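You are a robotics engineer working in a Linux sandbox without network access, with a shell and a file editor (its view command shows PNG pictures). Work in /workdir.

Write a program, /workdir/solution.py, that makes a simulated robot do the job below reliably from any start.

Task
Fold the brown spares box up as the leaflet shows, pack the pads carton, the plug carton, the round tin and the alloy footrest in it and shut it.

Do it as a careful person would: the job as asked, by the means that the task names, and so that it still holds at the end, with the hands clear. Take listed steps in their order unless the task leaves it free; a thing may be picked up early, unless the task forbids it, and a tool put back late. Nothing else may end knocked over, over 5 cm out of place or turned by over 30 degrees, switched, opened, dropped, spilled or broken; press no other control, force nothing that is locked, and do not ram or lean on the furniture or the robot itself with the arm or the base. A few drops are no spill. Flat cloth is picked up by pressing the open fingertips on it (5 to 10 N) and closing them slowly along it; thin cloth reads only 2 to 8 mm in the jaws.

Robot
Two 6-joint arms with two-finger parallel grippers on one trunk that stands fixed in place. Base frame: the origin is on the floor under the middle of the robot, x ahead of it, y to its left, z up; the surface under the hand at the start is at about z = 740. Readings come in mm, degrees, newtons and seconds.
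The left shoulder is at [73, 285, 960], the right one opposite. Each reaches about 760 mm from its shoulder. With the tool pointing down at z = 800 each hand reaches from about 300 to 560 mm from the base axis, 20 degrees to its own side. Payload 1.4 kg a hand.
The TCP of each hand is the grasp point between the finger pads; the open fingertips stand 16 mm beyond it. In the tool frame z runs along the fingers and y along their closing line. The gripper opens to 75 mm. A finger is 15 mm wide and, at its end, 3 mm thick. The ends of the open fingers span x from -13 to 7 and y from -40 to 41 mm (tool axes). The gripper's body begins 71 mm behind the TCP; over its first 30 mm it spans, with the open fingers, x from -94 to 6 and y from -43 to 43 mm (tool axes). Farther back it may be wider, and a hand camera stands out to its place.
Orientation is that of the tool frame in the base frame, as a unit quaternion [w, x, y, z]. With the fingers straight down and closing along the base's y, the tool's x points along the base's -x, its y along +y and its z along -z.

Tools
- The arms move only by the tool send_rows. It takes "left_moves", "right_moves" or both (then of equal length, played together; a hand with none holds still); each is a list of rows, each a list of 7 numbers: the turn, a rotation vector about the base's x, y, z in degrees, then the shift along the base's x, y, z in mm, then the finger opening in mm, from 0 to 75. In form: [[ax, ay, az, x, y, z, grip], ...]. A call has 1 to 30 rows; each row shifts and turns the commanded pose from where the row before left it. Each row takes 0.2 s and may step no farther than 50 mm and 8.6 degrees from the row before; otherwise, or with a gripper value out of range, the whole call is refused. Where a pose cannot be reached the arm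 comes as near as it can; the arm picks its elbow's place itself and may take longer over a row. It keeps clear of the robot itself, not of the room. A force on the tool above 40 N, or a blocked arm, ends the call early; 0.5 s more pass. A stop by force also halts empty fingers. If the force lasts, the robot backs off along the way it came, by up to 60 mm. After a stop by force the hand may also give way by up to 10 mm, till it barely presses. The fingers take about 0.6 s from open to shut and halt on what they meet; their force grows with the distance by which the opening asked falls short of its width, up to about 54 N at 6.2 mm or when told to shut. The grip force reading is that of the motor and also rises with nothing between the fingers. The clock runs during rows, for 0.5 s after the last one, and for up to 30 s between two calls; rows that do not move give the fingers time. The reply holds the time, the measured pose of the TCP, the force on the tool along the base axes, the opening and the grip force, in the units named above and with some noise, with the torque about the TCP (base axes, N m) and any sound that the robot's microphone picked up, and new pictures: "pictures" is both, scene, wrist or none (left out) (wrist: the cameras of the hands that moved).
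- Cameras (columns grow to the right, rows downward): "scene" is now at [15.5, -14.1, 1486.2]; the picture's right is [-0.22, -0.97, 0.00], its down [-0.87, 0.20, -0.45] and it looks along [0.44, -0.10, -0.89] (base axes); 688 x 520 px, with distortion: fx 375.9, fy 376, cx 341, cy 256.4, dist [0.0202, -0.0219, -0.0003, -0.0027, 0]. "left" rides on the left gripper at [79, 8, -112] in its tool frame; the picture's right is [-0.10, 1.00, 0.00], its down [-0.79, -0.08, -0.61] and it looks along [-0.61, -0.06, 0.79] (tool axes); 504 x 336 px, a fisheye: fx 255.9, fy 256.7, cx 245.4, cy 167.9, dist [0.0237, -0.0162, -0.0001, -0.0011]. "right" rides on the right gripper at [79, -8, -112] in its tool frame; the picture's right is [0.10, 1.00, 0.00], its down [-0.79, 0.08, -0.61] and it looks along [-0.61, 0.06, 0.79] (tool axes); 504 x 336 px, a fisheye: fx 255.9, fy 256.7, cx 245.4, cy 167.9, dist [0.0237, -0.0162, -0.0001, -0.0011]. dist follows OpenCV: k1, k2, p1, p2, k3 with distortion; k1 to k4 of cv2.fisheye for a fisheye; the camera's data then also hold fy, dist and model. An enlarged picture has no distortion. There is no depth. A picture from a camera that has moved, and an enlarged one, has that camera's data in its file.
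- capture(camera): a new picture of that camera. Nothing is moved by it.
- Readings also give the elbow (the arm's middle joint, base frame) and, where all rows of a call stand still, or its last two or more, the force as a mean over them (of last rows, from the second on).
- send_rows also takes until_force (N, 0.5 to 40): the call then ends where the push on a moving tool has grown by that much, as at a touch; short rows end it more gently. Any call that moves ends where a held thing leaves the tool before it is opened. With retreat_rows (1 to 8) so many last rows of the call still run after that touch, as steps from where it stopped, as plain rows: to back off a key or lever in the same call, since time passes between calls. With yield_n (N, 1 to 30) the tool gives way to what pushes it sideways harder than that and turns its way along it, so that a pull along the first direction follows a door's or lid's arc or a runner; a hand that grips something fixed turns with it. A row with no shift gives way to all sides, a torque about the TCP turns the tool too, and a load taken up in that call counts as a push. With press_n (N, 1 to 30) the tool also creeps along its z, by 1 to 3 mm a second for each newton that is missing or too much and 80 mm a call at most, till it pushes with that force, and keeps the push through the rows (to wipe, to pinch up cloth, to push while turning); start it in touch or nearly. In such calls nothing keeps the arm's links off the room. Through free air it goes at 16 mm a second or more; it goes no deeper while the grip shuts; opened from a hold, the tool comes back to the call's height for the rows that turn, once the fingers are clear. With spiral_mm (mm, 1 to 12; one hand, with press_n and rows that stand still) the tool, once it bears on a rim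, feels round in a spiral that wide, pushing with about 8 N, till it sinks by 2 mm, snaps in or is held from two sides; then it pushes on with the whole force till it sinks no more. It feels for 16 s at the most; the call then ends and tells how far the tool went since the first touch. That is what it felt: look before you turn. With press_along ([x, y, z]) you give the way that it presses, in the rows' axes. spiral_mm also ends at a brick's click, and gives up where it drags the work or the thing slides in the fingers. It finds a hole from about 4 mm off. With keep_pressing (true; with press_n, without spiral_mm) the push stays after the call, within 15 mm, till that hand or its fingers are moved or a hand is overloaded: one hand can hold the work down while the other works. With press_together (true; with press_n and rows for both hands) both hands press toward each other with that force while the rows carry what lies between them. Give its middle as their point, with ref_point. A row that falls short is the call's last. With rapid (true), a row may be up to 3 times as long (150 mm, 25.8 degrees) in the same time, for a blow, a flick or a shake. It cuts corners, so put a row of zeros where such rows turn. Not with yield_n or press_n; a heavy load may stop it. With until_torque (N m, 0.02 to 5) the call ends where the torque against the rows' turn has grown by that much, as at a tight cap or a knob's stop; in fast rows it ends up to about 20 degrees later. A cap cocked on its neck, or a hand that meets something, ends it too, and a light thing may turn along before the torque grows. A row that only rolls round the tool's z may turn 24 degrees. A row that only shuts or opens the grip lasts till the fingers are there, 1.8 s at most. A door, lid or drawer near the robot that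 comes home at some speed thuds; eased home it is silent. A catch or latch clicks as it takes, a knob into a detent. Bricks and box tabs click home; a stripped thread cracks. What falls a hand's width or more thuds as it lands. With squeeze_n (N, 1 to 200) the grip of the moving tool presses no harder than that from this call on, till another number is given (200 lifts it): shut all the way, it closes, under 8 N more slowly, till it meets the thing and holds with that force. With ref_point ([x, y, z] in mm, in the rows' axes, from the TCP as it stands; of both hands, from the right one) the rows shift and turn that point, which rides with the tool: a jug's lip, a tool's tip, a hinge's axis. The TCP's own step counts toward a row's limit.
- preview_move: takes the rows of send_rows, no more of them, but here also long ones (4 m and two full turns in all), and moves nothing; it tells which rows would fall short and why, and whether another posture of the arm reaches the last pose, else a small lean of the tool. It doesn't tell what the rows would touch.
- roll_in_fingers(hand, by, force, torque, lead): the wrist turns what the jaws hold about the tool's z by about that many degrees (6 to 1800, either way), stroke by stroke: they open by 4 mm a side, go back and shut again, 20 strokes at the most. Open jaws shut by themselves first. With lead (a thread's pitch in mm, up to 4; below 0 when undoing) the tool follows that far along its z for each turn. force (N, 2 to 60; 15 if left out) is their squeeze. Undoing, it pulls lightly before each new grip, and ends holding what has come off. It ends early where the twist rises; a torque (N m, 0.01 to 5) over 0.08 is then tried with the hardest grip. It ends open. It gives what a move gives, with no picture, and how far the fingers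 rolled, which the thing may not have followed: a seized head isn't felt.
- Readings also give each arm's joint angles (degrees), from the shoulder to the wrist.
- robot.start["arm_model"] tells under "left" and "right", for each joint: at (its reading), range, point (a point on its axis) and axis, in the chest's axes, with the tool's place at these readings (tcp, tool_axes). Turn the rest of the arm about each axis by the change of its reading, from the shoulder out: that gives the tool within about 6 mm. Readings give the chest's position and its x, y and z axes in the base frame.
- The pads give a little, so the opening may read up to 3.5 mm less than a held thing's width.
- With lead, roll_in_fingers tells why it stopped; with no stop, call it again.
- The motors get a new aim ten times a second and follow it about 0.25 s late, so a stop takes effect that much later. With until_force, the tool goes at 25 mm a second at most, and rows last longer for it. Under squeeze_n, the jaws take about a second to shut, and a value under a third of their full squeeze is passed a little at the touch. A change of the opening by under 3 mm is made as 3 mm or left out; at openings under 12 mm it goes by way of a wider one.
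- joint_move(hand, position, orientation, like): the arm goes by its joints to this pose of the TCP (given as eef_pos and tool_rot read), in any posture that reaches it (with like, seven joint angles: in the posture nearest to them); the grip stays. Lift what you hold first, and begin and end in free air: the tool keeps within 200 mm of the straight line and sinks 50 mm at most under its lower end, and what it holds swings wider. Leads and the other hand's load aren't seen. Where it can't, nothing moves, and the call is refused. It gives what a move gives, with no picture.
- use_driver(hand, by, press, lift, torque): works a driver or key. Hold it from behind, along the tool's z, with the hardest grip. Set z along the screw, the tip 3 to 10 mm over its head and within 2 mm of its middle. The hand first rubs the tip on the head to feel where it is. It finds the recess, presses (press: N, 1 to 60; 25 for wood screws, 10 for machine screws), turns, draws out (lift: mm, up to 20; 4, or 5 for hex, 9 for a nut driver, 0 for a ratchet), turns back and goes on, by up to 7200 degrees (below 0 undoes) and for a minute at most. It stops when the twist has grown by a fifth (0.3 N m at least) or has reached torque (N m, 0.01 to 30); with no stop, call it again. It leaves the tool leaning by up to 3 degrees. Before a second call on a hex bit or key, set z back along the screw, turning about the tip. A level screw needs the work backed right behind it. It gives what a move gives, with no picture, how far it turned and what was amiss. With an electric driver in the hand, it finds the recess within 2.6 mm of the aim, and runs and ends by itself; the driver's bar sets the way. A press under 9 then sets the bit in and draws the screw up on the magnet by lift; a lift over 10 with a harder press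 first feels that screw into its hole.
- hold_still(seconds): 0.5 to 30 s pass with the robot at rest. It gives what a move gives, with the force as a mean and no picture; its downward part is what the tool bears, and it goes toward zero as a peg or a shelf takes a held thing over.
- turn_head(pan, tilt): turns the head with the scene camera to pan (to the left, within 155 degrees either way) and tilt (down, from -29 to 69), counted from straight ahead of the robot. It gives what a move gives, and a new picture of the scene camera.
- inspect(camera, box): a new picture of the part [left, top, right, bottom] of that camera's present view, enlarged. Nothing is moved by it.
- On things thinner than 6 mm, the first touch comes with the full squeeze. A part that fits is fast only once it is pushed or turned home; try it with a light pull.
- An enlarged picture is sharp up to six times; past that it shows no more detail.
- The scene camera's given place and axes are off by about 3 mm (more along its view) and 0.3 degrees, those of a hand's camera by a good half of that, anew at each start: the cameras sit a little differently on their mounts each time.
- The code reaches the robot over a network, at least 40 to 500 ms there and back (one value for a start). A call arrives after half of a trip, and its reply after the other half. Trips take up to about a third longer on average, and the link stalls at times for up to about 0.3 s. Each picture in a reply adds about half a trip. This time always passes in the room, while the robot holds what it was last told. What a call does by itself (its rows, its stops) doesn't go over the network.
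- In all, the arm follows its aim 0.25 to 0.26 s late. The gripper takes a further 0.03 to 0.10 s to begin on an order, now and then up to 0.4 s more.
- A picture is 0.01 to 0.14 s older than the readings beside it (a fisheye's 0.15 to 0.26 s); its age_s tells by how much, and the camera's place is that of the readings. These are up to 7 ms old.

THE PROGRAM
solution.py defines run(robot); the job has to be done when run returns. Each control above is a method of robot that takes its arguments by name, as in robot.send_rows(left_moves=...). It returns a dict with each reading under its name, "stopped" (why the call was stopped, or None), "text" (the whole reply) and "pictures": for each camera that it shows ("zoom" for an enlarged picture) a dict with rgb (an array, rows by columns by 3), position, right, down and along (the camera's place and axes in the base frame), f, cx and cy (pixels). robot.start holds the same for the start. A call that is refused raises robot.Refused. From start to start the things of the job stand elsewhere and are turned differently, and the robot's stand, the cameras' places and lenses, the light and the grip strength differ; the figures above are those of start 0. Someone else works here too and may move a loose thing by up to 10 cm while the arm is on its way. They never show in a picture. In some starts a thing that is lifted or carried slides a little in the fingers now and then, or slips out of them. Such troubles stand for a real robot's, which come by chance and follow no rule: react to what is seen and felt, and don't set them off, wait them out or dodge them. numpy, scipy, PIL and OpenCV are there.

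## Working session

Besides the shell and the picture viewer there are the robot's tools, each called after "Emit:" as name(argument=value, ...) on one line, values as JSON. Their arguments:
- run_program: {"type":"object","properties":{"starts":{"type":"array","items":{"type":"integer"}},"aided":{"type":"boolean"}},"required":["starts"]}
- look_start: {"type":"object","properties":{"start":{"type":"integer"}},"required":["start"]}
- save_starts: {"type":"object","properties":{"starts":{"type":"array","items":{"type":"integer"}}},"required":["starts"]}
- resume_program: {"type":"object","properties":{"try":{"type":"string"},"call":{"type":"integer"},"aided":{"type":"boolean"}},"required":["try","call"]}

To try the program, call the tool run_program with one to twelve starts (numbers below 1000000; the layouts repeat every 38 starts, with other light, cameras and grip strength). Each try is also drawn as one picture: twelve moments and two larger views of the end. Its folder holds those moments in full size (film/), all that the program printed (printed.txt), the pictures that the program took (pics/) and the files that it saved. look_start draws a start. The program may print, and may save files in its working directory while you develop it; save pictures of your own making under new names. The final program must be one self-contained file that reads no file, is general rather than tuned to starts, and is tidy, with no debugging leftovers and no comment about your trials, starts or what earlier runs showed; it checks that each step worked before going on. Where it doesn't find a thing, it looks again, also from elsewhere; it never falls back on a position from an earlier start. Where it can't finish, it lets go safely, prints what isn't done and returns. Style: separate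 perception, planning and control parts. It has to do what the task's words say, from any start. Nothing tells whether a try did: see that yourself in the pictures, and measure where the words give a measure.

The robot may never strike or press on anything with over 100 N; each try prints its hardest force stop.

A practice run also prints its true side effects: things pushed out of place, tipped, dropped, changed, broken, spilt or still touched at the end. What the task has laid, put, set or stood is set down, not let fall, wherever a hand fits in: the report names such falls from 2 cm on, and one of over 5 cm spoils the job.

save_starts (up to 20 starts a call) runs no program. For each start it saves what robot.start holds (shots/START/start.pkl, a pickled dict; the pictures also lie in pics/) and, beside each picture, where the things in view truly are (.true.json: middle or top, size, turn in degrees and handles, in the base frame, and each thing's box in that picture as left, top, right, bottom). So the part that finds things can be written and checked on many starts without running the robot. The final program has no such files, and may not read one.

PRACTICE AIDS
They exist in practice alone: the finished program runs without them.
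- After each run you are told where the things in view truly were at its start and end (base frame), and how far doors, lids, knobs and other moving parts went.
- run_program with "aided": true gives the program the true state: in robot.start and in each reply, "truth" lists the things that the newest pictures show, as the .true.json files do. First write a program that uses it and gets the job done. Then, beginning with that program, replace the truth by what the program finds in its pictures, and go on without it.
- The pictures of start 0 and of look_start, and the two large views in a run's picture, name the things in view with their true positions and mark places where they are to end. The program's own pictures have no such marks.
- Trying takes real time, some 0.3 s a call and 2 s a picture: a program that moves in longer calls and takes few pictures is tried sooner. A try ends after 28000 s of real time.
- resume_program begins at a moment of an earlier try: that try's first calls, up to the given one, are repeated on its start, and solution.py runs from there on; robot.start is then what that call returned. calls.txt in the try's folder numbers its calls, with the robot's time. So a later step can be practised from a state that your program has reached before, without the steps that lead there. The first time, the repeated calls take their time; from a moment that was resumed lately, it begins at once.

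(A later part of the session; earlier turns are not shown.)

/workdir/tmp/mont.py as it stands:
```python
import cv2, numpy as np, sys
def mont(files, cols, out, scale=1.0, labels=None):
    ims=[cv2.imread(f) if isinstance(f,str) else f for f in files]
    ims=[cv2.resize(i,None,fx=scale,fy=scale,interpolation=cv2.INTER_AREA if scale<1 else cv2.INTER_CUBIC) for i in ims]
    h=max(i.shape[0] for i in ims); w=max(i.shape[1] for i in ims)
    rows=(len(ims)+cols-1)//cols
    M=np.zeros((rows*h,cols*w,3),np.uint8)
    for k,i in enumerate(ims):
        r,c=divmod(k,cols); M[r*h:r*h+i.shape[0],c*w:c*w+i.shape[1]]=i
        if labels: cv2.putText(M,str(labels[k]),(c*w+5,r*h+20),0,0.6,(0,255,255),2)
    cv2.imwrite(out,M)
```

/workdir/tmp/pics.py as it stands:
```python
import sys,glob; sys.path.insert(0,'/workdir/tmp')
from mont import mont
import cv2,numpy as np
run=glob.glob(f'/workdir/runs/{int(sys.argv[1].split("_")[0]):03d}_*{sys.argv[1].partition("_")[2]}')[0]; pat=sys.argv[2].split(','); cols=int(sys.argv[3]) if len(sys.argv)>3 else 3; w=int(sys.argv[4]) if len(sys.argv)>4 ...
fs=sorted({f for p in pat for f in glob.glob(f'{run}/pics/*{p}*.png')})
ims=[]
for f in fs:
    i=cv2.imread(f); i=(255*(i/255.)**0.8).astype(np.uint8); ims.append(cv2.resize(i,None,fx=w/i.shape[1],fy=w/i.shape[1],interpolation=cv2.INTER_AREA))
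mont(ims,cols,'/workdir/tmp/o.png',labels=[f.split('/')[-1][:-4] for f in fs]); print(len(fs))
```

```bash
cd /workdir; cat lib/e_eyes.py; cat exp/common.py; cat tmp/build.sh; cat tmp/sum.sh; cat tmp/c.sh; ls runs 2>/dev/null | tail -20; ls
```

```text
# ======================================================================
# Looking: the cameras, tied to one world frame
# ======================================================================

DOWN = np.diag([-1.0, 1.0, -1.0])


class Eyes:
    """Takes pictures. The world frame is the scene camera's, levelled on the flat blank."""

    def __init__(self, rig):
        self.rig, self.robot = rig, rig.robot
        self.level, self.box, self.doubt = np.eye(4), None, np.zeros((3, 3))
        self.overview, self.known, self.fit = View(rig.robot.start["pictures"]["scene"]), set(), None

    def scene(self, reply=None):
        reply = reply or self.robot.capture(camera="scene")
        TRUTH.update(truth_of(reply))  # dev
        self.overview = View(reply["pictures"]["scene"])
        self.overview.pose = self.level @ self.overview.given
        return self.overview

    def zoom(self, points, margin=8):
        """An enlarged scene picture that holds the points."""
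        self.overview.pose = self.level @ self.overview.given
        pixels = self.overview.project(points)
        low = np.maximum(pixels.min(0) - margin, 0)
        high = np.minimum(pixels.max(0) + margin, self.overview.size - 1)
        view = View(self.robot.inspect(camera="scene", box=[int(v) for v in (*low, *high)])["pictures"]["zoom"])
        view.pose = self.level @ view.given
        return view

    def wrist(self, arm):
        reply = self.robot.capture(camera=arm.name)
        TRUTH.update(truth_of(reply))  # dev
        view = View(reply["pictures"][arm.name])
        view.pose = arm.pose @ arm.mount
        return view

    def robot_hulls(self, viewer=None):
        """Convex point sets that cover both arms, without the camera that is looking."""
        hulls = []
        for arm in self.rig.arms:
            parts = hand_parts(arm.opening)
            hulls += [apply(arm.pose, part) for part in (parts[:3] if arm is viewer else parts)]
            if arm is not viewer:
                hulls += arm_parts(arm.kin, arm.q)
        return hulls

    def blocker(self, viewer=None, margin=4.0):
        hulls = self.robot_hulls(viewer)
        fixed = None if viewer is None else (viewer.pose @ viewer.mount)[:3, 3]

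        def blocked(points, eye):
            if fixed is not None:
                points, eye = points + fixed - eye, fixed
            return hidden_by(hulls, points, eye, margin) | (points[:, 0] < PLATE_SHADOW)
        return blocked

    def level_on(self, box):
        """Take the flat blank as the measure of the bench's height and tilt. Returns whether it is seen clearly."""
        view = self.zoom(box_points(box))
        fit = Fit(view, box, dict(x=10, y=10, yaw=3, z=5, roll=0.3, pitch=0.3), blocked=self.blocker()).run(18)
        if fit.support < 0.7:
            return False
        eye, centre = view.pose[:3, 3], fit.box.pose[:3, 3]
        x, y, _ = centre + (centre - eye) * (TABLE_Z - centre[2]) / (centre[2] - eye[2])
        flat = Box(x, y, fit.box["yaw"])
        self.level = flat.pose @ inverse(fit.box.pose) @ self.level
        self.box, self.overview.pose = flat, self.level @ self.overview.given
        return True

    def touched(self, shift=14.0, angle=3.0):
        """The box may have slid by about this much."""
        self.doubt = np.diag(np.maximum(np.diag(self.doubt), vec(shift, shift, angle) ** 2))

    def expect(self, **folds):
        """Note folds that the work fixes more closely than a picture tells them."""
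        self.box = self.box.changed(**folds)
        self.known |= set(folds)

    def adopt(self, box, folds):
        """Take over a fitted box; known folds stay as they are unless they were asked for."""
        self.known -= set(folds)
        self.box = box.changed(**{name: self.box[name] for name in self.known})

    def doubtful(self, folds):
        """These ranges of folds, and a wide one for every other worked crease that is not known."""
        box = self.box
        return {n: folds.get(n, (max(0, box[n] - 24), box[n] + 20)) for n in PANELS
                if n in folds or (box[n] > 5 and n not in self.known)}

    def scan_folds(self, view, folds, blocked):
        """Scan the creases whose angles are in doubt. Returns the Box, and the spreads of its worked creases."""
        box = self.box
        for name, (low, high) in folds.items():
            box = box.changed(**{name: Fit(view, box, blocked=blocked).scan(name, np.arange(low, high + 1, 2.0))})
        return box, {name: 2.0 for name in PANELS if abs(box[name]) > 1 or name in folds}

    def fit_wrist(self, arm, view, folds):
        box, blocked, pivot = self.box, self.blocker(arm), arm.pose[:3, 3]
        shift, angle = arm.error.spreads(arm.q)
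        reach = min(30.0, 8 + 1.2 * shift + 6 * angle)
        slide, swing = self.doubt[0, 0] ** 0.5, self.doubt[2, 2] ** 0.5
        spreads = (2 * np.hypot(shift, slide), 2 * np.hypot(angle, swing))
        skip = [n for name in folds for n in carried(name)]
        view.pose = arm.pose @ arm.mount
        if slide > 3:
            view.pose = inverse(Fit(view, box, blocked=blocked, skip=skip).locate(3 * slide, 3 * swing)) @ view.pose
        if folds:
            view.pose, reach = Fit(view, box, {}, spreads, blocked, pivot, skip).run(reach).camera, 4.0
        return Fit(view, *self.scan_folds(view, folds, blocked), spreads, blocked, pivot).run(reach)

    def look(self, arm, **folds):
        """From one wrist picture, update the box and the arm's pose error. folds: for the creases that have just been
        worked, the least and greatest likely angle. Returns whether the picture served."""
        view, box = self.wrist(arm), self.box
        for ranges in (folds, self.doubtful(folds)):
            self.fit = fit = self.fit_wrist(arm, view, ranges)
            if fit.support >= 0.7 and fit.count >= 40:
                break
            log("   weak look %.2f n %d" % (fit.support, fit.count))  # dev
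        else:
            return False
        learnt = arm.error.learn(arm.q, arm.heading, fit.camera @ inverse(arm.mount), fit.cov[-6:, -6:],
                                 box.pose[:3, 3], self.doubt)
        if learnt is None:
            return False
        (dx, dy, swing), self.doubt = learnt
        self.adopt(fit.box.changed(x=box["x"] + dx, y=box["y"] + dy, yaw=box["yaw"] + swing), folds)
        arm.goal = arm.error.true_pose(arm.goal_q, np.zeros(6))
        return True

    def choose(self, states):
        """Tell by its outline in which of these states the box is."""
        self.box, _ = find_box(self.scene(), [self.box.changed(**folds) for folds in states], np.arange(-24, 25, 4.0))

    def review(self, **folds):
        """Find the box anew with the head's camera, wherever it has got to. Returns whether it is as the model says."""
        overview = self.scene()
        for swing, step in ((60, 3.0), (4, 1.0)):
            self.box, _ = find_box(overview, [self.box], self.box["yaw"] + np.arange(-swing, swing + 0.1, step))
        view, blocked, free = self.zoom(box_points(self.box), 20), self.blocker(), dict(x=8, y=8, yaw=3)
        self.box = Fit(view, self.box, free, blocked=blocked, skip=[n for name in folds for n in carried(name)]).run(16).box
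        box, bent = self.scan_folds(view, folds, blocked)
        self.fit = Fit(view, box, dict(free, **bent), blocked=blocked).run(8)
        self.adopt(self.fit.box, folds)
        self.doubt = np.diag([2.5 ** 2, 2.5 ** 2, 0.8 ** 2])
        return self.fit.support > 0.6

    def overhang(self, **folds):
        """How many square centimetres of card stand out beyond the outline that the box has with these folds."""
        box = self.box.changed(**folds)
        area = card_beyond(self.zoom(box_points(box), 60), box)
        log("   overhang %.1f" % area)  # dev
        return area

    def find(self, view, kind, x_range, y_range, others):
        """The thing of that kind within the area and clear of the other things, or None."""
        def allowed(xs, ys):
            return np.all([xs > -np.inf] + [np.hypot(xs - o.place[0], ys - o.place[1]) > 25 for o in others], axis=0)
        thing, score = find_thing(view, kind, x_range, y_range, allowed)
        log("   find", kind.name, "%.2f" % score, thing.place[:2].round(), round(thing.yaw))  # dev
        return Thing(kind, *thing.place[:2], thing.yaw, CARD * self.box.holds(thing.place)) if score > 0.37 else None

    def spot(self, arm, thing, others, reach=125):
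        """Look for a thing with the wrist camera, round the place where it should be."""
        x, y, _ = thing.place
        seen = self.find(self.wrist(arm), thing.kind, (x - reach, x + reach), (y - reach, y + reach), others)
        return seen and seen.turned(thing.yaw + (0 if thing.kind.round else wrap(2 * (seen.yaw - thing.yaw)) / 2))


def box_points(box, names=PANELS):
    frames = box.frames()
    return np.concatenate([apply(frames[n], np.c_[PANELS[n].outline, np.zeros(len(PANELS[n].outline))]) for n in names])


# ---------------------------------------------------------------- development helpers
import json, time
np.set_printoptions(linewidth=220, suppress=True, precision=1)
LOGF = open('log.txt', 'w')
SHORT = {'left side':'near','right side':'far','left front ear':'near_front','right front ear':'far_front','left back ear':'near_back','right back ear':'far_back','front wall':'front','wall top':'top','inner wall':'inner','back wall':'back','lid':'lid','lid flap':'flap','left lid wing':'near_wing','right lid wing':'far_wing'}
def log(*a):
    LOGF.write(' '.join(str(x) for x in a) + '\n'); LOGF.flush()
ITEMS = {'pads carton': 'pads', 'plug carton': 'plug', 'round tin': 'tin', 'alloy footrest': 'rest'}
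def truth_of(reply):
    t = reply.get('truth') or []
    if isinstance(t, dict): t = t.get('things', [])
    out = {}
    for x in t:
        n = x['name']
        if n == 'brown spares box': out['box'] = (*x['centre'], x['yaw'], x['tilt'])
        elif n in ITEMS: out[ITEMS[n]] = (*x['centre'], x['yaw'], x['tilt'])
        elif n[17:] in SHORT: out[SHORT[n[17:]]] = x['now']
    return out
LAST = {}
TRUTH = {}
def tell(rig, tag, arm=None, ref=None, at=(1.5, 0, 16)):
    s = f"[{rig.reply.get('t')}] {tag}"
    if arm is not None and arm.name + '_moment' in rig.reply:
        dq = arm.kin.solve(arm.aim)[0] - arm.q; J = arm.kin.jacobian(arm.q)
        tau = -(np.degrees(J[:3].T @ arm.force) / 1000 + J[3:].T @ vec(*rig.reply[arm.name + '_moment']))
        with open('joints.txt', 'a') as f: f.write('%-22s dq %s tau %s lead %s trim %s\n' % (tag, dq.round(1), np.array2string(tau, precision=2), arm.lead.round(1), arm.trim.round(1)))
    if arm is not None:
        ref = inverse(ref) if ref is not None else np.eye(4)
        tip = apply(ref @ arm.pose, at)
        s += f" {arm.name[0]} g {arm.opening} gF {rig.reply.get(arm.name + '_finger_force'):.0f} tip {tip.round()} off {(tip - apply(ref @ arm.goal, at)).round()} rot {rotvec(arm.pose[:3, :3] @ arm.goal[:3, :3].T).round()} F {arm.force.round()} lag %.0f/%.0f" % distance(arm.aim, arm.kin.forward(arm.q))
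    T = truth_of(rig.reply); TRUTH.update(T)
    new = {k: v for k, v in T.items() if np.abs(np.subtract(v, LAST.get(k, 0))).max() > (2.01 if k in ITEMS.values() else 1.5)}; LAST.update(new)
    text = rig.reply.get('text') or ''
    if rig.reply.get('stopped') or tag.strip()[:4] in ('palm', 'home', 'shut'):
        with open('stops.txt', 'a') as f: f.write(tag + '\n' + text[:2500] + '\n')
    log(s.replace('. ', ' ').replace('.]', ']').replace('  ', ' '), '|', ' '.join(f'{k}={v:.0f}' if np.ndim(v) == 0 else (k if k != 'box' else '') + '(%d %d %d %d %d)' % v for k, v in new.items()), (rig.reply.get('stopped') or '').split(' (the read')[0].split('; the comm')[0].replace('stopped in ', 'STOP ').replace('the force on the tool passed its limit at', 'F').replace('the arm was ', ''))
def seen(eyes, arm, ok, names=()):
    b = eyes.box; T = TRUTH; t = T.get('box', (0,) * 5)
    log('   look', arm.name[0] if arm else 'HEAD', ok, '#%d' % getattr(eyes.robot, 'calls', 0), 'n', eyes.fit.count, 'sup %.2f' % eyes.fit.support, 'chi %.0f' % LAST.get('chi', (0,))[0], 'box %.0f %.0f %.1f (%d %d %d)' % (b['x'], b['y'], b['yaw'], t[0], t[1], t[3]), ' '.join('%s %.0f(%.0f)' % (k, b[k], T.get(k, 0)) for k in PANELS if k in names or abs(b[k] - T.get(k, b[k])) > 12))

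import pickle, base64, io, zlib, os
class Counted:
    def __init__(self, robot, calls=0): self._r, self.calls, self.start, self.Refused = robot, calls, robot.start, robot.Refused
    def __getattr__(self, name):
        f = getattr(self._r, name)
        def g(*a, **k):
            self.calls += 1
            r = f(*a, **k)
            for line in (r.get('text') or '').split('\n'):
                if any(w in line.lower() for w in ('sound', 'click', 'thud', 'heard', 'micro')): log('   SOUND', line[:120])
            return r
        return g
def _flat(o, seen):
    if isinstance(o, Counted): return ('@robot',)
    if type(o).__name__ in ('function', 'Fit'): return None
    if isinstance(o, np.ndarray): return None if o.size > 50000 else o
    if globals().get(type(o).__name__) is type(o):
        if id(o) in seen: return ('@ref', id(o))
        seen.add(id(o)); return ('@obj', id(o), type(o).__name__, _flat(o.__dict__, seen))
    if isinstance(o, dict): return {k: _flat(v, seen) for k, v in o.items()}
    if isinstance(o, (list, tuple)): return type(o)(_flat(v, seen) for v in o)
    return o
def _unflat(o, seen, robot):
    if isinstance(o, tuple) and o and isinstance(o[0], str) and o[0][:1] == '@':
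        if o[0] == '@robot': return robot
        if o[0] == '@ref': return seen[o[1]]
        x = seen[o[1]] = object.__new__(globals()[o[2]]); x.__dict__.update(_unflat(o[3], seen, robot)); return x
    if isinstance(o, dict): return {k: _unflat(v, seen, robot) for k, v in o.items()}
    if isinstance(o, (list, tuple)): return type(o)(_unflat(v, seen, robot) for v in o)
    return o
def checkpoint(name, job):
    robot = job.rig.robot
    open(f'ck_{name}_{robot.calls}.pkl', 'wb').write(pickle.dumps((robot.calls, _flat(job, set())))); log('CHECKPOINT', name, robot.calls)
def restore(robot):
    robot = Counted(robot)
    saved = [pickle.loads(zlib.decompress(base64.b64decode(c))) for c in CK]
    saved = [(calls, _unflat(job, {}, robot)) for calls, job in saved]
    robot.calls, job = min(saved, key=lambda s: abs(s[1].rig.reply['t'] - robot.start.get('t', s[1].rig.reply['t'])) + np.abs(np.subtract(s[1].rig.reply.get('left_eef_pos', 0), robot.start.get('left_eef_pos', 0))).sum())
    log('restored', robot.calls, job.rig.reply['t'], robot.start.get('t'))
    job.rig.take(robot.capture(camera='scene'))
    for a in job.rig.arms: a.__dict__.setdefault('stand_room', 8.0)
    if not hasattr(job.eyes, 'known'):
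        job.eyes.known = set()
        if job.stage >= 12: job.eyes.expect(**LOCKED, near_wing=94.0, far_wing=94.0, near_back=92.0, far_back=92.0, flap=58.0)
    return job
CK = None
def peek(job, cam, point, half=22):
    """zoom of a wrist camera round a world point"""
    v = View(dict(job.rig.robot.start['pictures'][cam.name])) if cam.name in job.rig.robot.start.get('pictures', {}) else None
    c = apply(inverse(cam.pose @ cam.mount), point); r = np.hypot(*c[:2]); t = np.arctan2(r, c[2])
    px = vec(250, 168) + 256 * t * c[:2] / r
    job.rig.robot.inspect(camera=cam.name, box=[int(np.clip(px[0] - 1.5 * half, 0, 503 - 3 * half)), int(np.clip(px[1] - half, 0, 335 - 2 * half)), int(np.clip(px[0] + 1.5 * half, 3 * half, 503)), int(np.clip(px[1] + half, 2 * half, 335))])

def sync(job, *names):
    T = {}
    for x in job.rig.take(job.rig.robot.capture(camera='scene')).get('truth') or []:
        if x['name'][17:] in SHORT: T[SHORT[x['name'][17:]]] = x['now']
    job.eyes.box = job.box.changed(**{n: T[n] for n in names if n in T}); log('sync', {n: round(T[n]) for n in names if n in T})

def dev_run(robot, last=99):
    import traceback
    job = restore(robot) if CK and robot.start.get("t", 0) > 1 else Job(Counted(robot))
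    steps = job.steps()
    while getattr(job, 'stage', 0) < min(last, len(steps)):
        name, step = steps[getattr(job, 'stage', 0)]; log('STEP', name, job.rig.reply.get('t'))
        if not job.attempt(step): log('GAVE UP', name); break
        job.stage = getattr(job, 'stage', 0) + 1; checkpoint(str(job.stage), job)
    job.attempt(job.let_go); tell(job.rig, 'end')
    return job
#!/bin/bash
# usage: build.sh experiment.py [checkpoint.pkl ...]
cd /workdir; cat lib/[a-k]_*.py exp/common.py $1 > solution.py
shift
if [ -n "$1" ]; then python3 -c "
import base64,zlib,sys
print('CK =',repr([base64.b64encode(zlib.compress(open(f,'rb').read())).decode() for f in sys.argv[1:]]))" "$@" >> solution.py; fi
python3 -m py_compile solution.py
#!/bin/bash
for d in /workdir/runs/$1_start*; do echo "$(basename $d) ck $(grep CHECKPOINT $d/log.txt | tail -1 | cut -d' ' -f2-) t $(tail -1 $d/log.txt | cut -d']' -f1) oh $(grep overhang $d/log.txt | awk '{printf "%s ",$2}')"; awk '/^STEP/{s=$2" "$3" "$4" "$5} /TROUBLE|GAVE|REFUSED|OUT OF|thud/{print "     ["s"] "$0}' $d/log.txt | cut -c1-130 | uniq -c; done
#!/bin/bash
# c.sh RUNDIR from to [grep -v]: compact slice of one log
grep -v "${4:-^zzz}" /workdir/runs/$1/log.txt | sed -n "/$2/,/$3/p" | sed -E 's/ lag [0-9]+\/[0-9]+//; s/ miss \[[^]]*\]//; s/ 74[12] / /; s/ +/ /g; s/\[ /[/g; s/\.0\b//g; s/-0\b/0/g; s/ \| *$//; s/ rot \[[^]]*\]//' | cut -c1-170
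063_start66
063_start68
063_start74
064_start23
065_start23
066_start23
067_start23
068_start23
069_start104
069_start106
069_start112
069_start76
069_start79
069_start81
069_start85
069_start87
069_start88
069_start90
069_start93
069_start97
__pycache__
exp
lib
pics
runs
shots
solution.py
start0
tmp
```

```bash
cd /workdir; tmp/c.sh 069_start90 "STEP pack the pads" "STEP shut" | cut -c1-200; for d in runs/069_start*; do echo $d; grep -h " set r" $d/log.txt | sed -E 's/.* off (\[[^]]*\]).* F (\[[^]]*\]).*/\1\2/' | tr -s ' ' | tr '\n' ' '; echo; done
```

```text
STEP pack the pads carton 1509.1
 look r True #663 n 53 sup 0.83 chi 1 box 388 -80 -5.1 (380 -81 -4) 
transfer pads carton [276. -396.] 92 grasp [0. 0. 0.] 2 70 to [387. -50.] 85
 find pads carton 0.77 [274. -395.] 92
[1520.7] down r g 69.8 gF 0 tip [1 4 2] off [1 4 -3] F [1 1 2]
[1524.2] got r g 47.9 gF 16 tip [1 3 2] off [1 3 -3] F [1 1 3]
[1531.6] set r g 47.9 gF 16 tip [-1 2 1] off [-1 2 -3] F [-2 -2 1] | pads(380 -51 755 84 1) 
[1535.7] off
 find pads carton 0.80 [385. -52.] 85
pack pads carton off 2.9 [-5. 28. 3.]
CHECKPOINT 13 672
STEP pack the plug carton 1537.2
 look r True #674 n 56 sup 0.88 chi 0 box 386 -80 -4.6 (380 -81 -4) 
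transfer plug carton [413. -310.] 90 grasp [0. 0. 0.] 2 48 to [438. -82.] 85
 find plug carton 0.74 [410. -308.] 90
[1545.8] down r g 48.2 gF 0 tip [0 1 4] off [0 1 -1] F [1 0 2]
[1549.4] got r g 25.6 gF 16 tip [0 2 3] off [0 2 -2] F [-2 -1 4]
[1556.7] set r g 25.6 gF 16 tip [2 2 3] off [2 2 -1] F [-1 -2 1] | plug(430 -80 754 85 1) 
[1560.3] off
 find plug carton 0.79 [436. -81.] 86
pack plug carton off 2.2 [50. 3. 3.]
CHECKPOINT 14 683
STEP pack the round tin 1561.9
 look r True #685 n 54 sup 0.86 chi 1 box 386 -80 -4.8 (380 -81 -4) 
transfer round tin [341. -308.] 45 grasp [0. 0. 0.] 2 70 to [380. -121.] 85
 find round tin 0.68 [340. -306.] 0
[1569.6] down r g 69.8 gF 0 tip [-1 1 3] off [-1 1 -2] F [0 -2 3]
[1573.2] got r g 49 gF 15 tip [-1 1 3] off [-1 1 -2] F [0 0 2]
[1578.8] set r g 49 gF 16 tip [2 0 11] off [2 0 7] F [-4 -2 7] | tin(374 -117 763 -116 26) 
[1582.6] off
 find round tin 0.55 [381. -118.] 0
pack round tin off 3.6 [-2. -38. 3.]
CHECKPOINT 15 694
STEP pack the alloy footrest 1584
 look r True #696 n 57 sup 0.88 chi 0 box 386 -80 -4.7 (380 -81 -4) 
transfer alloy footrest [279. -306.] 90 grasp [0. 0. 0.] 2 42 to [332. -73.] 85
 find alloy footrest 0.57 [280. -302.] 89
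[1591.8] down r g 41.8 gF 0 tip [-1 3 2] off [-1 3 -3] F [1 0 3]
[1595.2] got r g 20.2 gF 15 tip [-1 3 2] off [-1 3 -3] F [0 -1 4]
[1602.5] set r g 20.2 gF 16 tip [-1 2 1] off [-1 2 -3] F [2 0 2] | rest(323 -73 754 85 1) 
[1606.3] off
 find alloy footrest 0.60 [331. -72.] 83
pack alloy footrest off 3 [-56. 3. 3.]
CHECKPOINT 16 705
STEP shut the lid 1607.9
runs/069_start104
[ 1 -1 -1][-1 2 5] [ 0 3 -0][-0 1 5] [ 2 1 -0][1 1 6] [ 1 -0 -1][0 2 5] 
runs/069_start106
[-0 -0 0][-1 -0 4] [2 0 1][-2 1 6] [ 1 -1 1][-0 1 6] [1 2 5][-1 1 7] [ 2 1 -0][0 0 3] [4 2 1][1 1 2] [2 1 6][-0 -1 6] [ 2 -0 1][-0 -1 4] 
runs/069_start112
[-0 -2 1][2 2 5] [-0 -0 1][0 2 6] [ 0 1 -1][-2 0 4] [0 0 0][0 0 0] [-1 -2 4][-0 2 8] [ 2 -1 2][-1 -3 3] [ 1 -0 0][ 1 -0 2] [ 2 -0 0][1 1 4] [ 4 -0 2][-1 -1 5] [ 2 1 -0][0 2 4] 
runs/069_start76
[2 3 1][3 0 9] [ 1 1 -1][-0 0 5] [-1 -3 0][-3 1 8] 
runs/069_start79
[2 1 1][-3 1 10] [ 1 1 -1][2 0 3] [-1 2 4][-4 0 6] [ 1 0 -3][1 0 2] [ 2 1 -2][-1 -2 3] [ 3 0 -2][2 0 4] [4 2 4][-2 -1 6] [4 1 1][1 3 6] 
runs/069_start81
[-0 0 -2][-1 0 4] [0 0 0][1 2 0] [ 1 -1 -1][-1 1 4] [ 3 -1 -1][-0 -0 3] [-4 -1 4][ 2 -1 6] 
runs/069_start85
[ 1 -1 1][-3 -0 4] [ 1 -1 -2][ 1 -0 2] [-4 1 2][0 0 5] [3 0 2][-2 -2 3] [ 1 2 -0][-1 -1 2] [2 2 0][1 1 3] [ 0 1 -2][ 1 -0 4] 
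runs/069_start87
[ 0 -1 3][-0 1 5] [-1 -0 1][-3 -0 4] [1 2 4][-2 -0 5] [ 2 -3 -1][ 3 -0 2] 
runs/069_start88
[-0 1 -1][-1 1 5] [ 0 -1 0][-2 1 6] [-0 0 -0][ 1 -0 3] [-1 -0 -3][0 1 3] [3 1 0][-0 1 4] [ 1 1 -1][ 1 -1 2] [3 1 0][0 0 4] [3 1 2][-1 -2 4] [ 2 2 -1][-0 0 4] 
runs/069_start90
[ 0 1 -1][0 1 4] [ 0 -1 -1][1 2 4] [ 3 4 -3][-2 2 3] [-1 -0 3][1 1 7] [-1 2 -3][-2 -2 1] [ 2 2 -1][-1 -2 1] [2 0 7][-4 -2 7] [-1 2 -3][ 2 -0 2] 
runs/069_start93
[-0 -2 1][-1 2 6] [1 1 1][-1 2 5] [ 1 0 -1][-1 0 4] [ 1 -1 5][ 0 1 12] [2 1 1][1 1 4] [ 1 1 -2][ 0 -1 2] [ 1 3 -1][0 0 2] [ 0 2 -0][1 1 4] 
runs/069_start97
[1 2 1][-1 1 6] [1 0 3][-2 2 7] [-1 -1 3][-1 1 9] [-1 -0 2][-2 1 4] 
```

```bash
cd /workdir; tmp/c.sh 069_start76 "STEP lay" "zzzz" | cut -c1-200 | head -50; ls runs/069_start90/pics | tail -30
```

```text
STEP lay the blank out 125.2
 look l True #43 n 168 sup 0.99 chi 2 box 323 31 40.7 (319 23 41) 
 look l True #45 n 171 sup 0.99 chi 2 box 323 31 40.7 (319 23 41) 
 look l True #47 n 169 sup 0.99 chi 4 box 323 31 40.7 (319 23 41) 
 look l True #49 n 83 sup 0.97 chi 1 box 323 31 40.7 (319 23 41) 
[154.8] drag [[-3, -4, 0]] | (373 107 45 0) 
[157.3] dragged
 look l True #55 n 111 sup 0.97 chi 4 box 377 116 45.3 (373 107 45) 
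 look r True #58 n 199 sup 0.99 chi 6 box 377 115 45.2 (373 107 45) 
 look r True #60 n 210 sup 0.99 chi 3 box 378 115 45.3 (373 107 45) 
OUT OF REACH ['row 11 (row 11: the arm would meet the other arm; short by 26 mm and 5 degrees)']
REFUSED it found no way there; nothing moved
TROUBLE the left arm was stopped on its way
REFUSED it found no way there; nothing moved
 look HEAD True #70 n 325 sup 0.98 chi 3 box 377 115 45.2 (373 107 45) 
 look l True #72 n 171 sup 0.97 chi 2 box 377 116 45.3 (373 107 45) 
 look l True #74 n 195 sup 0.97 chi 1 box 377 115 45.3 (373 107 45) 
 look l True #76 n 175 sup 0.98 chi 3 box 376 115 45.3 (373 107 45) 
 look l True #78 n 126 sup 0.92 chi 2 box 377 115 45.3 (373 107 45) 
 look r True #81 n 195 sup 0.99 chi 1 box 377 115 45.3 (373 107 45) 
 look r True #83 n 213 sup 0.99 chi 1 box 377 115 45.3 (373 107 45) 
OUT OF REACH ['row 11 (row 11: the arm would meet the other arm; short by 26 mm and 5 degrees)']
REFUSED it found no way there; nothing moved
TROUBLE the left arm was stopped on its way
REFUSED it found no way there; nothing moved
REFUSED it found no way there; nothing moved
 look HEAD True #93 n 324 sup 0.98 chi 1 box 377 115 45.2 (373 107 45) 
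 look l True #95 n 172 sup 0.98 chi 2 box 377 116 45.3 (373 107 45) 
 look l True #97 n 200 sup 0.99 chi 1 box 377 116 45.2 (373 107 45) 
 look l True #99 n 179 sup 1.00 chi 2 box 377 116 45.2 (373 107 45) 
 look l True #101 n 127 sup 0.93 chi 1 box 377 115 45.2 (373 107 45) 
 look r True #104 n 201 sup 0.99 chi 1 box 377 115 45.2 (373 107 45) 
 look r True #106 n 210 sup 0.99 chi 1 box 377 115 45.2 (373 107 45) 
OUT OF REACH ['row 11 (row 11: the arm would meet the other arm; short by 24 mm and 4 degrees)']
TROUBLE the left arm was stopped on its way
REFUSED it found no way there; nothing moved
 look HEAD True #116 n 324 sup 0.98 chi 1 box 377 115 45.2 (373 107 45) 
 look l True #118 n 177 sup 0.99 chi 1 box 377 116 45.3 (373 107 45) 
 look l True #120 n 198 sup 0.98 chi 1 box 377 116 45.3 (373 107 45) 
 look l True #122 n 180 sup 1.00 chi 2 box 377 116 45.3 (373 107 45) 
 look l True #124 n 134 sup 0.95 chi 1 box 377 116 45.3 (373 107 45) 
 look r True #127 n 195 sup 0.98 chi 3 box 377 115 45.2 (373 107 45) 
 look r True #129 n 211 sup 0.99 chi 1 box 377 115 45.2 (373 107 45) 
OUT OF REACH ['row 11 (row 11: the arm would meet the other arm; short by 24 mm and 4 degrees)']
REFUSED it found no way there; nothing moved
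TROUBLE the left arm was stopped on its way
GAVE UP lay the blank out
REFUSED it found no way there; nothing moved
[319.8] end
734_right.json
734_right.png
741_right.json
741_right.png
743_right.json
743_right.png
745_right.json
745_right.png
752_right.json
752_right.png
754_right.json
754_right.png
756_right.json
756_right.png
764_right.json
764_right.png
766_scene.json
766_scene.png
767_zoom.json
767_zoom.png
769_right.json
769_right.png
788_zoom.json
788_zoom.png
795_scene.json
795_scene.png
796_zoom.json
796_zoom.png
797_zoom.json
797_zoom.png
```

```bash
cd /workdir; ls runs/069_start90/pics | awk -F_ '$1>680 && $1<712' | grep png; python3 tmp/pics.py 069_start90 687_,694_,696_,705_ 2 700
```

```text
685_left.png
697_left.png
702_left.png
708_left.pngTraceback (most recent call last):
  File "/workdir/tmp/pics.py", line 9, in <module>
    mont(ims,cols,'/workdir/tmp/o.png',labels=[f.split('/')[-1][:-4] for f in fs]); print(len(fs))
    ~~~~^^^^^^^^^^^^^^^^^^^^^^^^^^^^^^^^^^^^^^^^^^^^^^^^^^^^^^^^^^^^^^^^^^^^^^^^^^
  File "/workdir/tmp/mont.py", line 5, in mont
    h=max(i.shape[0] for i in ims); w=max(i.shape[1] for i in ims)
ValueError: max() iterable argument is empty
```

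```bash
cd /workdir; ls runs/069_start90/pics | grep png | tail -60 | tr '\n' ' '; cat tmp/pics.py; cat runs/069_start90/calls.txt | sed -n 683,706p | cut -c1-150
```

```text
438_left.png 446_left.png 455_left.png 457_left.png 466_left.png 476_left.png 486_left.png 494_left.png 503_left.png 516_left.png 523_left.png 529_left.png 531_left.png 540_left.png 549_left.png 557_left.png 564_left.png 566_left.png 574_left.png 583_left.png 591_left.png 599_left.png 606_left.png 608_left.png 617_left.png 625_left.png 633_left.png 641_left.png 650_left.png 658_left.png 660_left.png 669_left.png 673_scene.png 674_zoom.png 676_left.png 685_left.png 697_left.png 702_left.png 708_left.png 718_scene.png 719_zoom.png 721_right.png 723_right.png 730_right.png 732_right.png 734_right.png 741_right.png 743_right.png 745_right.png 752_right.png 754_right.png 756_right.png 764_right.png 766_scene.png 767_zoom.png 769_right.png 788_zoom.png 795_scene.png 796_zoom.png 797_zoom.png import sys,glob; sys.path.insert(0,'/workdir/tmp')
from mont import mont
import cv2,numpy as np
run=glob.glob(f'/workdir/runs/{int(sys.argv[1].split("_")[0]):03d}_*{sys.argv[1].partition("_")[2]}')[0]; pat=sys.argv[2].split(','); cols=int(sys.argv[3]) if len(sys.argv)>3 else 3; w=int(sys.argv[4]) if len(sys.argv)>4 else 440
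fs=sorted({f for p in pat for f in glob.glob(f'{run}/pics/*{p}*.png')})
ims=[]
for f in fs:
    i=cv2.imread(f); i=(255*(i/255.)**0.8).astype(np.uint8); ims.append(cv2.resize(i,None,fx=w/i.shape[1],fy=w/i.shape[1],interpolation=cv2.INTER_AREA))
mont(ims,cols,'/workdir/tmp/o.png',labels=[f.split('/')[-1][:-4] for f in fs]); print(len(fs))
683 1562.0 s capture
684 1564.8 s send_rows
685 1564.9 s capture
686 1567.1 s send_rows
687 1567.2 s capture
688 1569.6 s send_rows
689 1573.2 s send_rows
690 1576.2 s send_rows
691 1578.8 s send_rows
692 1582.6 s send_rows
693 1584.0 s send_rows
694 1584.1 s capture
695 1585.5 s send_rows
696 1585.6 s capture
697 1588.2 s send_rows
698 1588.3 s capture
699 1591.8 s send_rows
700 1595.2 s send_rows
701 1599.9 s send_rows
702 1602.5 s send_rows
703 1606.3 s send_rows
704 1607.9 s send_rows
705 1608.0 s capture
706 1612.7 s send_rows
```

```bash
cd /workdir; python3 tmp/pics.py 069_start90 743_right,752_right,754_right,767_zoom 2 700
```

```text
4
```

View /workdir/tmp/o.png

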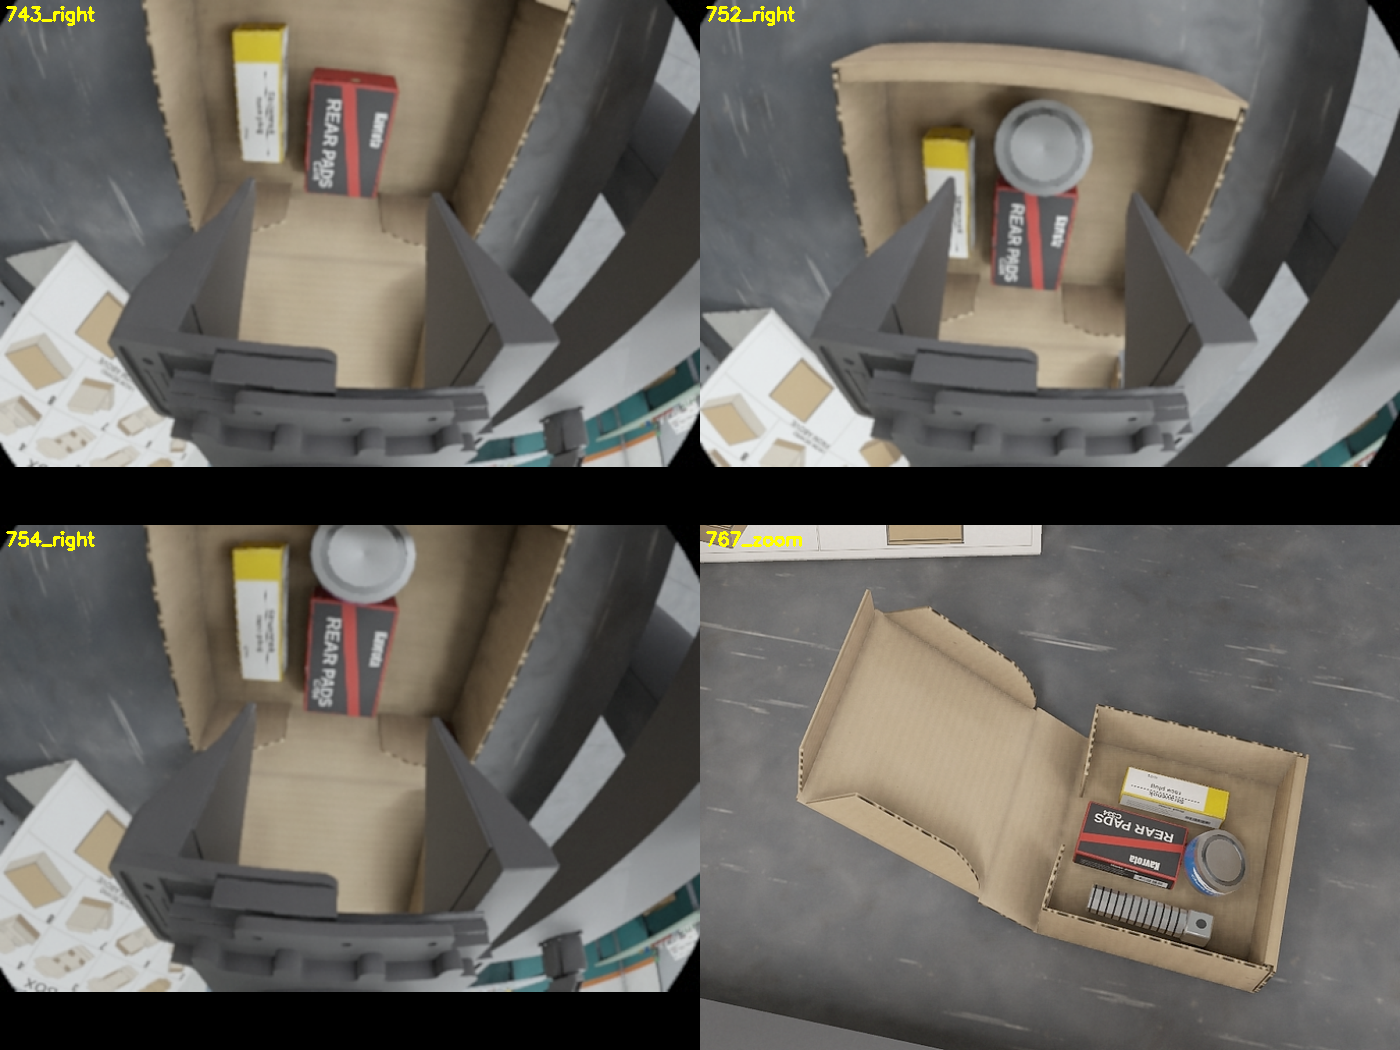

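```bash
cd /workdir; tmp/c.sh 069_start90 "STEP fold the lid's near" "STEP raise" | cut -c1-190 | head -75
```

```text
STEP fold the lid's near wing up 1114.9
[1127.5] drag [[1, -3, 0]] | (369 -82 -3 0) 
[1129.9] dragged
 look l True #470 n 108 sup 0.93 chi 6 box 375 -81 -3.2 (369 -81 -3) 
[1136.6] drag [[2, -3, 0]] | (381 -86 -5 0) 
[1139] dragged
 look l True #476 n 122 sup 0.99 chi 3 box 386 -84 -5.5 (381 -86 -5) 
 look l True #478 n 132 sup 0.96 chi 3 box 385 -85 -5.7 (381 -86 -5) 
[1146.6] snug 6 l g 55.1 gF 2 tip [-8 -2 2] off [7 -2 0] F [-8 2 10]
[1150.7] shut -5 l g 43.9 gF 0 tip [1 -1 2] off [0 0 0] F [1 -2 3] | STOP row 2 (left hand): F 40 N
[1154.8] lever 42 44 l g 29.5 gF 0 tip [6 -1 -3] off [4 -1 -11] F [-2 0 15] | (379 -86 -5 0) 
[1160] near_wing
 look l True #487 n 128 sup 0.96 chi 9 box 384 -81 -6.2 (380 -85 -6) near_wing 15(0)
[1167.6] shut -1.5 l g 52.2 gF 15 tip [-8 -1 -1] off [4 -1 -4] F [-4 -2 21]
[1171] lever 46 42 l g 27.4 gF 0 tip [-8 -1 -3] off [-10 -1 -11] F [-1 1 15] | (377 -85 -5 0) 
[1176.2] near_wing
 look l True #495 n 126 sup 0.94 chi 11 box 382 -79 -5.8 (377 -84 -5) near_wing 15(0)
[1183.9] shut -1.5 l g 52.2 gF 15 tip [-9 -2 -1] off [4 -2 -3] F [-4 -4 20]
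[1187.3] lever 46 41 l g 24.8 gF 0 tip [-5 -2 -3] off [-8 -2 -12] F [-2 1 15] | (374 -83 -4 0) 
[1192.6] near_wing
 look l True #503 n 128 sup 0.93 chi 14 box 379 -78 -5.1 (374 -83 -4) near_wing 16(0)
[1200.7] drag [[3, -5, 0]] | (383 -88 -6 0) 
[1202.3] drag [[1, -1, 0]] | (385 -90 -6 0) 
[1204.7] dragged
 look l True #510 n 113 sup 0.88 chi 17 box 391 -88 -7 (385 -90 -6) near_wing 16(0)
 look l True #512 n 129 sup 0.92 chi 17 box 389 -88 -7 (385 -90 -6) near_wing 15(0)
[1214.3] shut -1.5 l g 49.3 gF 15 tip [-6 -1 -1] off [5 -1 -4] F [-5 -3 22]
[1217.5] lever 44 42 l g 25.9 gF 0 tip [-4 -1 -3] off [-7 -1 -11] F [-1 0 14] | (382 -89 -6 0) 
[1222.8] near_wing
 look l True #520 n 128 sup 0.96 chi 7 box 387 -84 -6.3 (382 -89 -6) near_wing 15(0)
[1230.5] shut -1.5 l g 50 gF 15 tip [-6 0 -1] off [5 0 -4] F [-4 -1 21]
[1233.7] lever 44 42 l g 28.1 gF 0 tip [-3 -1 -3] off [-5 -1 -10] F [-3 1 15] | (379 -88 -5 0) 
[1239] near_wing
 look l True #528 n 127 sup 0.94 chi 11 box 384 -82 -5.7 (379 -87 -5) near_wing 15(0)
[1247.2] shut -1.5 l g 51.5 gF 16 tip [-8 -1 -1] off [4 -1 -3] F [-2 -4 21]
[1250.6] lever 46 41 l g 26.6 gF 0 tip [-3 -1 -3] off [-6 -1 -11] F [-3 1 14] | (376 -86 -4 0) 
[1255.9] near_wing
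 look l True #536 n 127 sup 0.93 chi 10 box 381 -81 -5.1 (376 -86 -4) near_wing 15(0)
[1263.5] shut -1.5 l g 49.7 gF 15 tip [-6 -1 0] off [5 -1 -3] F [-4 -2 20]
[1267] lever 46 41 l g 25.6 gF 0 tip [-3 -1 -2] off [-6 -1 -11] F [-1 0 15] | (374 -85 -4 0) 
[1272.2] near_wing
 look l True #544 n 128 sup 0.95 chi 16 box 379 -80 -4.5 (374 -85 -4) near_wing 16(0)
[1280.3] drag [[6, -6, 0]] | (383 -88 -5 0) 
[1281.9] drag [[1, -1, 0]] | (386 -90 -6 0) 
[1284.3] dragged
 look l True #551 n 112 sup 0.90 chi 16 box 391 -88 -6.6 (386 -90 -6) near_wing 16(0)
 look l True #553 n 128 sup 0.94 chi 18 box 390 -88 -6.3 (386 -90 -6) near_wing 15(0)
[1293.7] shut -1.5 l g 51.1 gF 16 tip [-8 -1 -1] off [4 -1 -3] F [-5 -2 22]
[1297] lever 44 42 l g 25.9 gF 0 tip [-5 -1 -2] off [-7 -1 -11] F [-3 1 14] | (384 -90 -5 0) 
[1302.2] near_wing | top=87 
 look l True #561 n 128 sup 0.96 chi 7 box 389 -85 -5.5 (384 -89 -5) near_wing 15(0)
[1310] shut -1.5 l g 50.4 gF 15 tip [-6 -1 -1] off [6 -1 -4] F [-4 -2 20]
[1313.4] lever 44 42 l g 26.3 gF 0 tip [-3 -1 -2] off [-6 -1 -11] F [2 -2 14] | (382 -88 -4 0) 
[1318.6] near_wing
 look l True #569 n 127 sup 0.94 chi 9 box 387 -83 -5.1 (381 -88 -4) near_wing 15(0)
[1326.3] shut -1.5 l g 51.1 gF 14 tip [-7 0 0] off [5 0 -3] F [-4 -2 20] | (380 -88 -4 0) 
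[1329.7] lever 46 41 l g 27.7 gF 0 tip [-2 -1 -2] off [-4 -1 -10] F [-3 0 15] | near_wing=2 
[1335.4] near_wing
 look l True #577 n 130 sup 0.96 chi 7 box 384 -83 -4.8 (379 -88 -4) near_wing 15(2)
[1343.1] shut -1.5 l g 49.7 gF 16 tip [-6 -1 0] off [5 -1 -3] F [-4 -3 20] | (378 -87 -4 0) 
[1346.5] lever 46 41 l g 27.7 gF 0 tip [1 -1 -2] off [-1 -1 -10] F [-3 1 14] | near_wing=5 
[1352] near_wing
 look l True #585 n 132 sup 0.96 chi 4 box 384 -83 -4.9 (378 -87 -4) near_wing 15(5)
[1360.1] shut -1.5 l g 49.7 gF 15 tip [-7 0 0] off [5 0 -3] F [-4 -3 21]
[1364.1] lever 46 41 l g 40.3 gF 16 tip [-2 -2 -2] off [1 -2 -5] F [-4 1 14] | near_wing=51 
[1369.3] near_wing | near_wing=22 
 look l True #593 n 133 sup 0.97 chi 6 box 383 -82 -4.9 (377 -86 -5) near_wing 22(22)
[1377.4] shut -1.5 l g 44.3 gF 13 tip [-5 -1 0] off [4 -1 -3] F [-3 -2 21]
[1381] lever 46 40 l g 30.6 gF 9 tip [-3 -3 5] off [-4 -3 -1] F [-2 0 13] | near_wing=78 
[1386.3] near_wing | (378 -85 -5 0) near_wing=37 
 look l True #601 n 131 sup 0.96 chi 11 box 384 -81 -4.7 (378 -85 -5) near_wing 34(37)
 look l True #603 n 153 sup 0.99 chi 5 box 382 -83 -5.1 (378 -85 -5) 
[1396.5] shut -1.5 l g 36 gF 5 tip [-2 -2 1] off [5 -2 -2] F [-3 2 17] | near_wing=41 
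[1398.9] pinch l g 2.2 gF 52 tip [1 -2 0] off [5 -2 -2] F [-4 1 13] | (374 -86 -4 0) near_wing=91 
[1403.2] bent 48 l g 4.7 gF 54 tip [-8 -5 -3] off [-2 -5 -5] F [-8 1 15] | (376 -85 -6 0) near_wing=130 
```

```bash
cd /workdir; grep -h -m3 "left the tool" runs/069_start97/stops.txt | cut -c1-400; tmp/c.sh 069_start104 "risen" "front$" | cut -c1-170 | head -40
```

```text
stopped in row 2 (left hand): the held thing left the tool; the commanded pose is now the measured one
[794] risen r g 45.9 gF 1 tip [-9 -44 49] off [2 1 -3] F [-1 -4 4] | near_front=88 top=7 inner=89 front=83 far_front=88 
[796] follow [0 0 0] r g 36.4 gF 0 tip [-14 -46 49] off [1 -1 -1] F [-2 -5 9] | near_front=98 top=8 inner=95 front=92 near=82 far_front=99 
[797.3] follow [0 0 0] r g 36.2 gF 0 tip [-13 -45 51] off [2 0 7] F [-2 -5 18] | inner=96 
[798.5] follow [1 1 -4] r g 36.2 gF 0 tip [-13 -45 49] off [2 0 5] F [0 -4 20] | inner=100 
[802.6] follow [1 2 -7] r g 33.3 gF 2 tip [-12 -49 18] off [2 -4 -19] F [1 2 8] | near_front=90 inner=118 front=90 top=30 near=86 far_front=90 far=86 
[803.9] follow [0 0 2] r g 33.2 gF 1 tip [-11 -49 18] off [3 -4 -19] F [2 2 2]
[806.8] follow [-1 -2 8] r g 28.2 gF 2 tip [-9 -48 18] off [5 -3 -13] F [1 2 -2] | inner=124 
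[808] follow [-1 -2 8] r g 28.4 gF 2 tip [-9 -49 18] off [5 -4 -13] F [-1 0 -2]
[808] rolled z 20 r g 28.4 gF 2 tip [-9 -49 18] off [5 -4 -13] F [-1 0 -2]
[811.2] follow [0 0 0] r g 20.1 gF 3 tip [-6 -49 17] off [4 -4 -11] F [-4 -3 -1] | inner=122 top=42 
[812.4] follow [0 -1 4] r g 20.1 gF 2 tip [-6 -49 18] off [4 -4 -10] F [-3 -1 -3] | (355 21 4 0) 
[813.7] follow [0 -1 6] r g 10.2 gF 11 tip [-2 -49 19] off [3 -4 -7] F [5 5 -3] | top=54 near=88 far=88 
[814.9] follow [0 -1 8] r g 8.3 gF 34 tip [-1 -48 20] off [1 -3 -5] F [5 7 -4] | top=58 
[816.5] squeezed r g 8.3 gF 34 tip [-1 -48 20] off [1 -3 -4] F [5 6 -5]
[821.2] palm 6 z 69 r g 8.7 gF 35 tip [9 -38 22] off [10 10 2] F [-10 -6 10] | (363 15 8 0) inner=120 top=60 
[822.4] palm 14/9 z 71 r g 8.5 gF 35 tip [8 -41 20] off [9 7 0] F [9 2 14]
[823.6] palm 21/9 z 71 r g 8.5 gF 34 tip [9 -43 18] off [10 5 -1] F [8 2 21]
[824.8] palm 25/9 z 71 r g 8.5 gF 34 tip [9 -44 18] off [10 5 -2] F [8 3 24]
[826] palm 25/4 z 71 r g 8.5 gF 34 tip [9 -44 18] off [10 4 -2] F [6 1 23]
[827.1] palm 22/200 z 70 r g 8.5 gF 35 tip [9 -44 18] off [10 5 -2] F [2 -2 22]
[828.3] palm 25/8 z 71 r g 8.5 gF 35 tip [9 -44 18] off [10 4 -2] F [4 0 24]
[829.5] palm 27/3 z 71 r g 8.5 gF 35 tip [9 -44 17] off [10 4 -2] F [9 2 26]
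[830.6] palm 22/200 z 70 r g 8.5 gF 35 tip [9 -44 18] off [10 5 -1] F [0 -2 22]
[831.8] palm 27/13 z 71 r g 8.5 gF 34 tip [9 -44 17] off [10 4 -2] F [6 2 27]
[833] palm 22/200 z 70 r g 8.5 gF 34 tip [9 -44 18] off [10 5 -1] F [6 0 22]
[834.2] palm 27/5 z 71 r g 8.5 gF 34 tip [9 -44 17] off [10 4 -2] F [7 0 26]
[842.4] front | (360 11 6 0) inner=74 near_front=86 near_back=83 top=34 front=52 near=80 far_front=86 far=83 
 look HEAD True #363 n 265 sup 0.81 chi 1 box 362 14 6.2 (360 11 6) front 90(52) top 90(34) inner 90(74)
 overhang 63.9
 look HEAD True #366 n 321 sup 0.95 chi 1 box 362 14 6.1 (360 11 6) front 49(52) top 40(34) inner 69(74)
TROUBLE the front wall has not locked
 look HEAD True #368 n 322 sup 0.95 chi 1 box 362 14 6.1 (360 11 6) 
[863.2] hold l g 0 gF 36 tip [-42 40 0] off [-7 -2 -2] F [1 6 21]
 look r True #373 n 140 sup 0.80 chi 5 box 362 15 5.9 (360 11 6) front 45(52)
[867.9] risen r g 66.1 gF 1 tip [-20 -44 61] off [1 1 0] F [3 -7 -3] | near_front=98 top=30 inner=67 front=91 
[869.9] follow [0 0 0] r g 36.4 gF 1 tip [-12 -49 41] off [2 -4 -9] F [-4 -3 5] | near_front=89 inner=91 front=88 near=83 
[871.2] follow [0 -1 3] r g 36.4 gF 1 tip [-12 -49 41] off [3 -4 -9] F [-2 -1 3]
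[872.6] follow [0 -2 6] r g 36.4 gF 1 tip [-10 -50 40] off [4 -5 -5] F [-4 -3 7] | top=33 inner=95 
[874.3] follow [0 -2 5] r g 33 gF 10 tip [-11 -50 32] off [3 -5 -5] F [0 0 10] | inner=104 top=36 near=84 far=84 
[878.3] follow [0 -2 4] r g 28.9 gF 0 tip [-9 -49 27] off [5 -4 -4] F [-1 -2 5] | inner=107 top=43 
```

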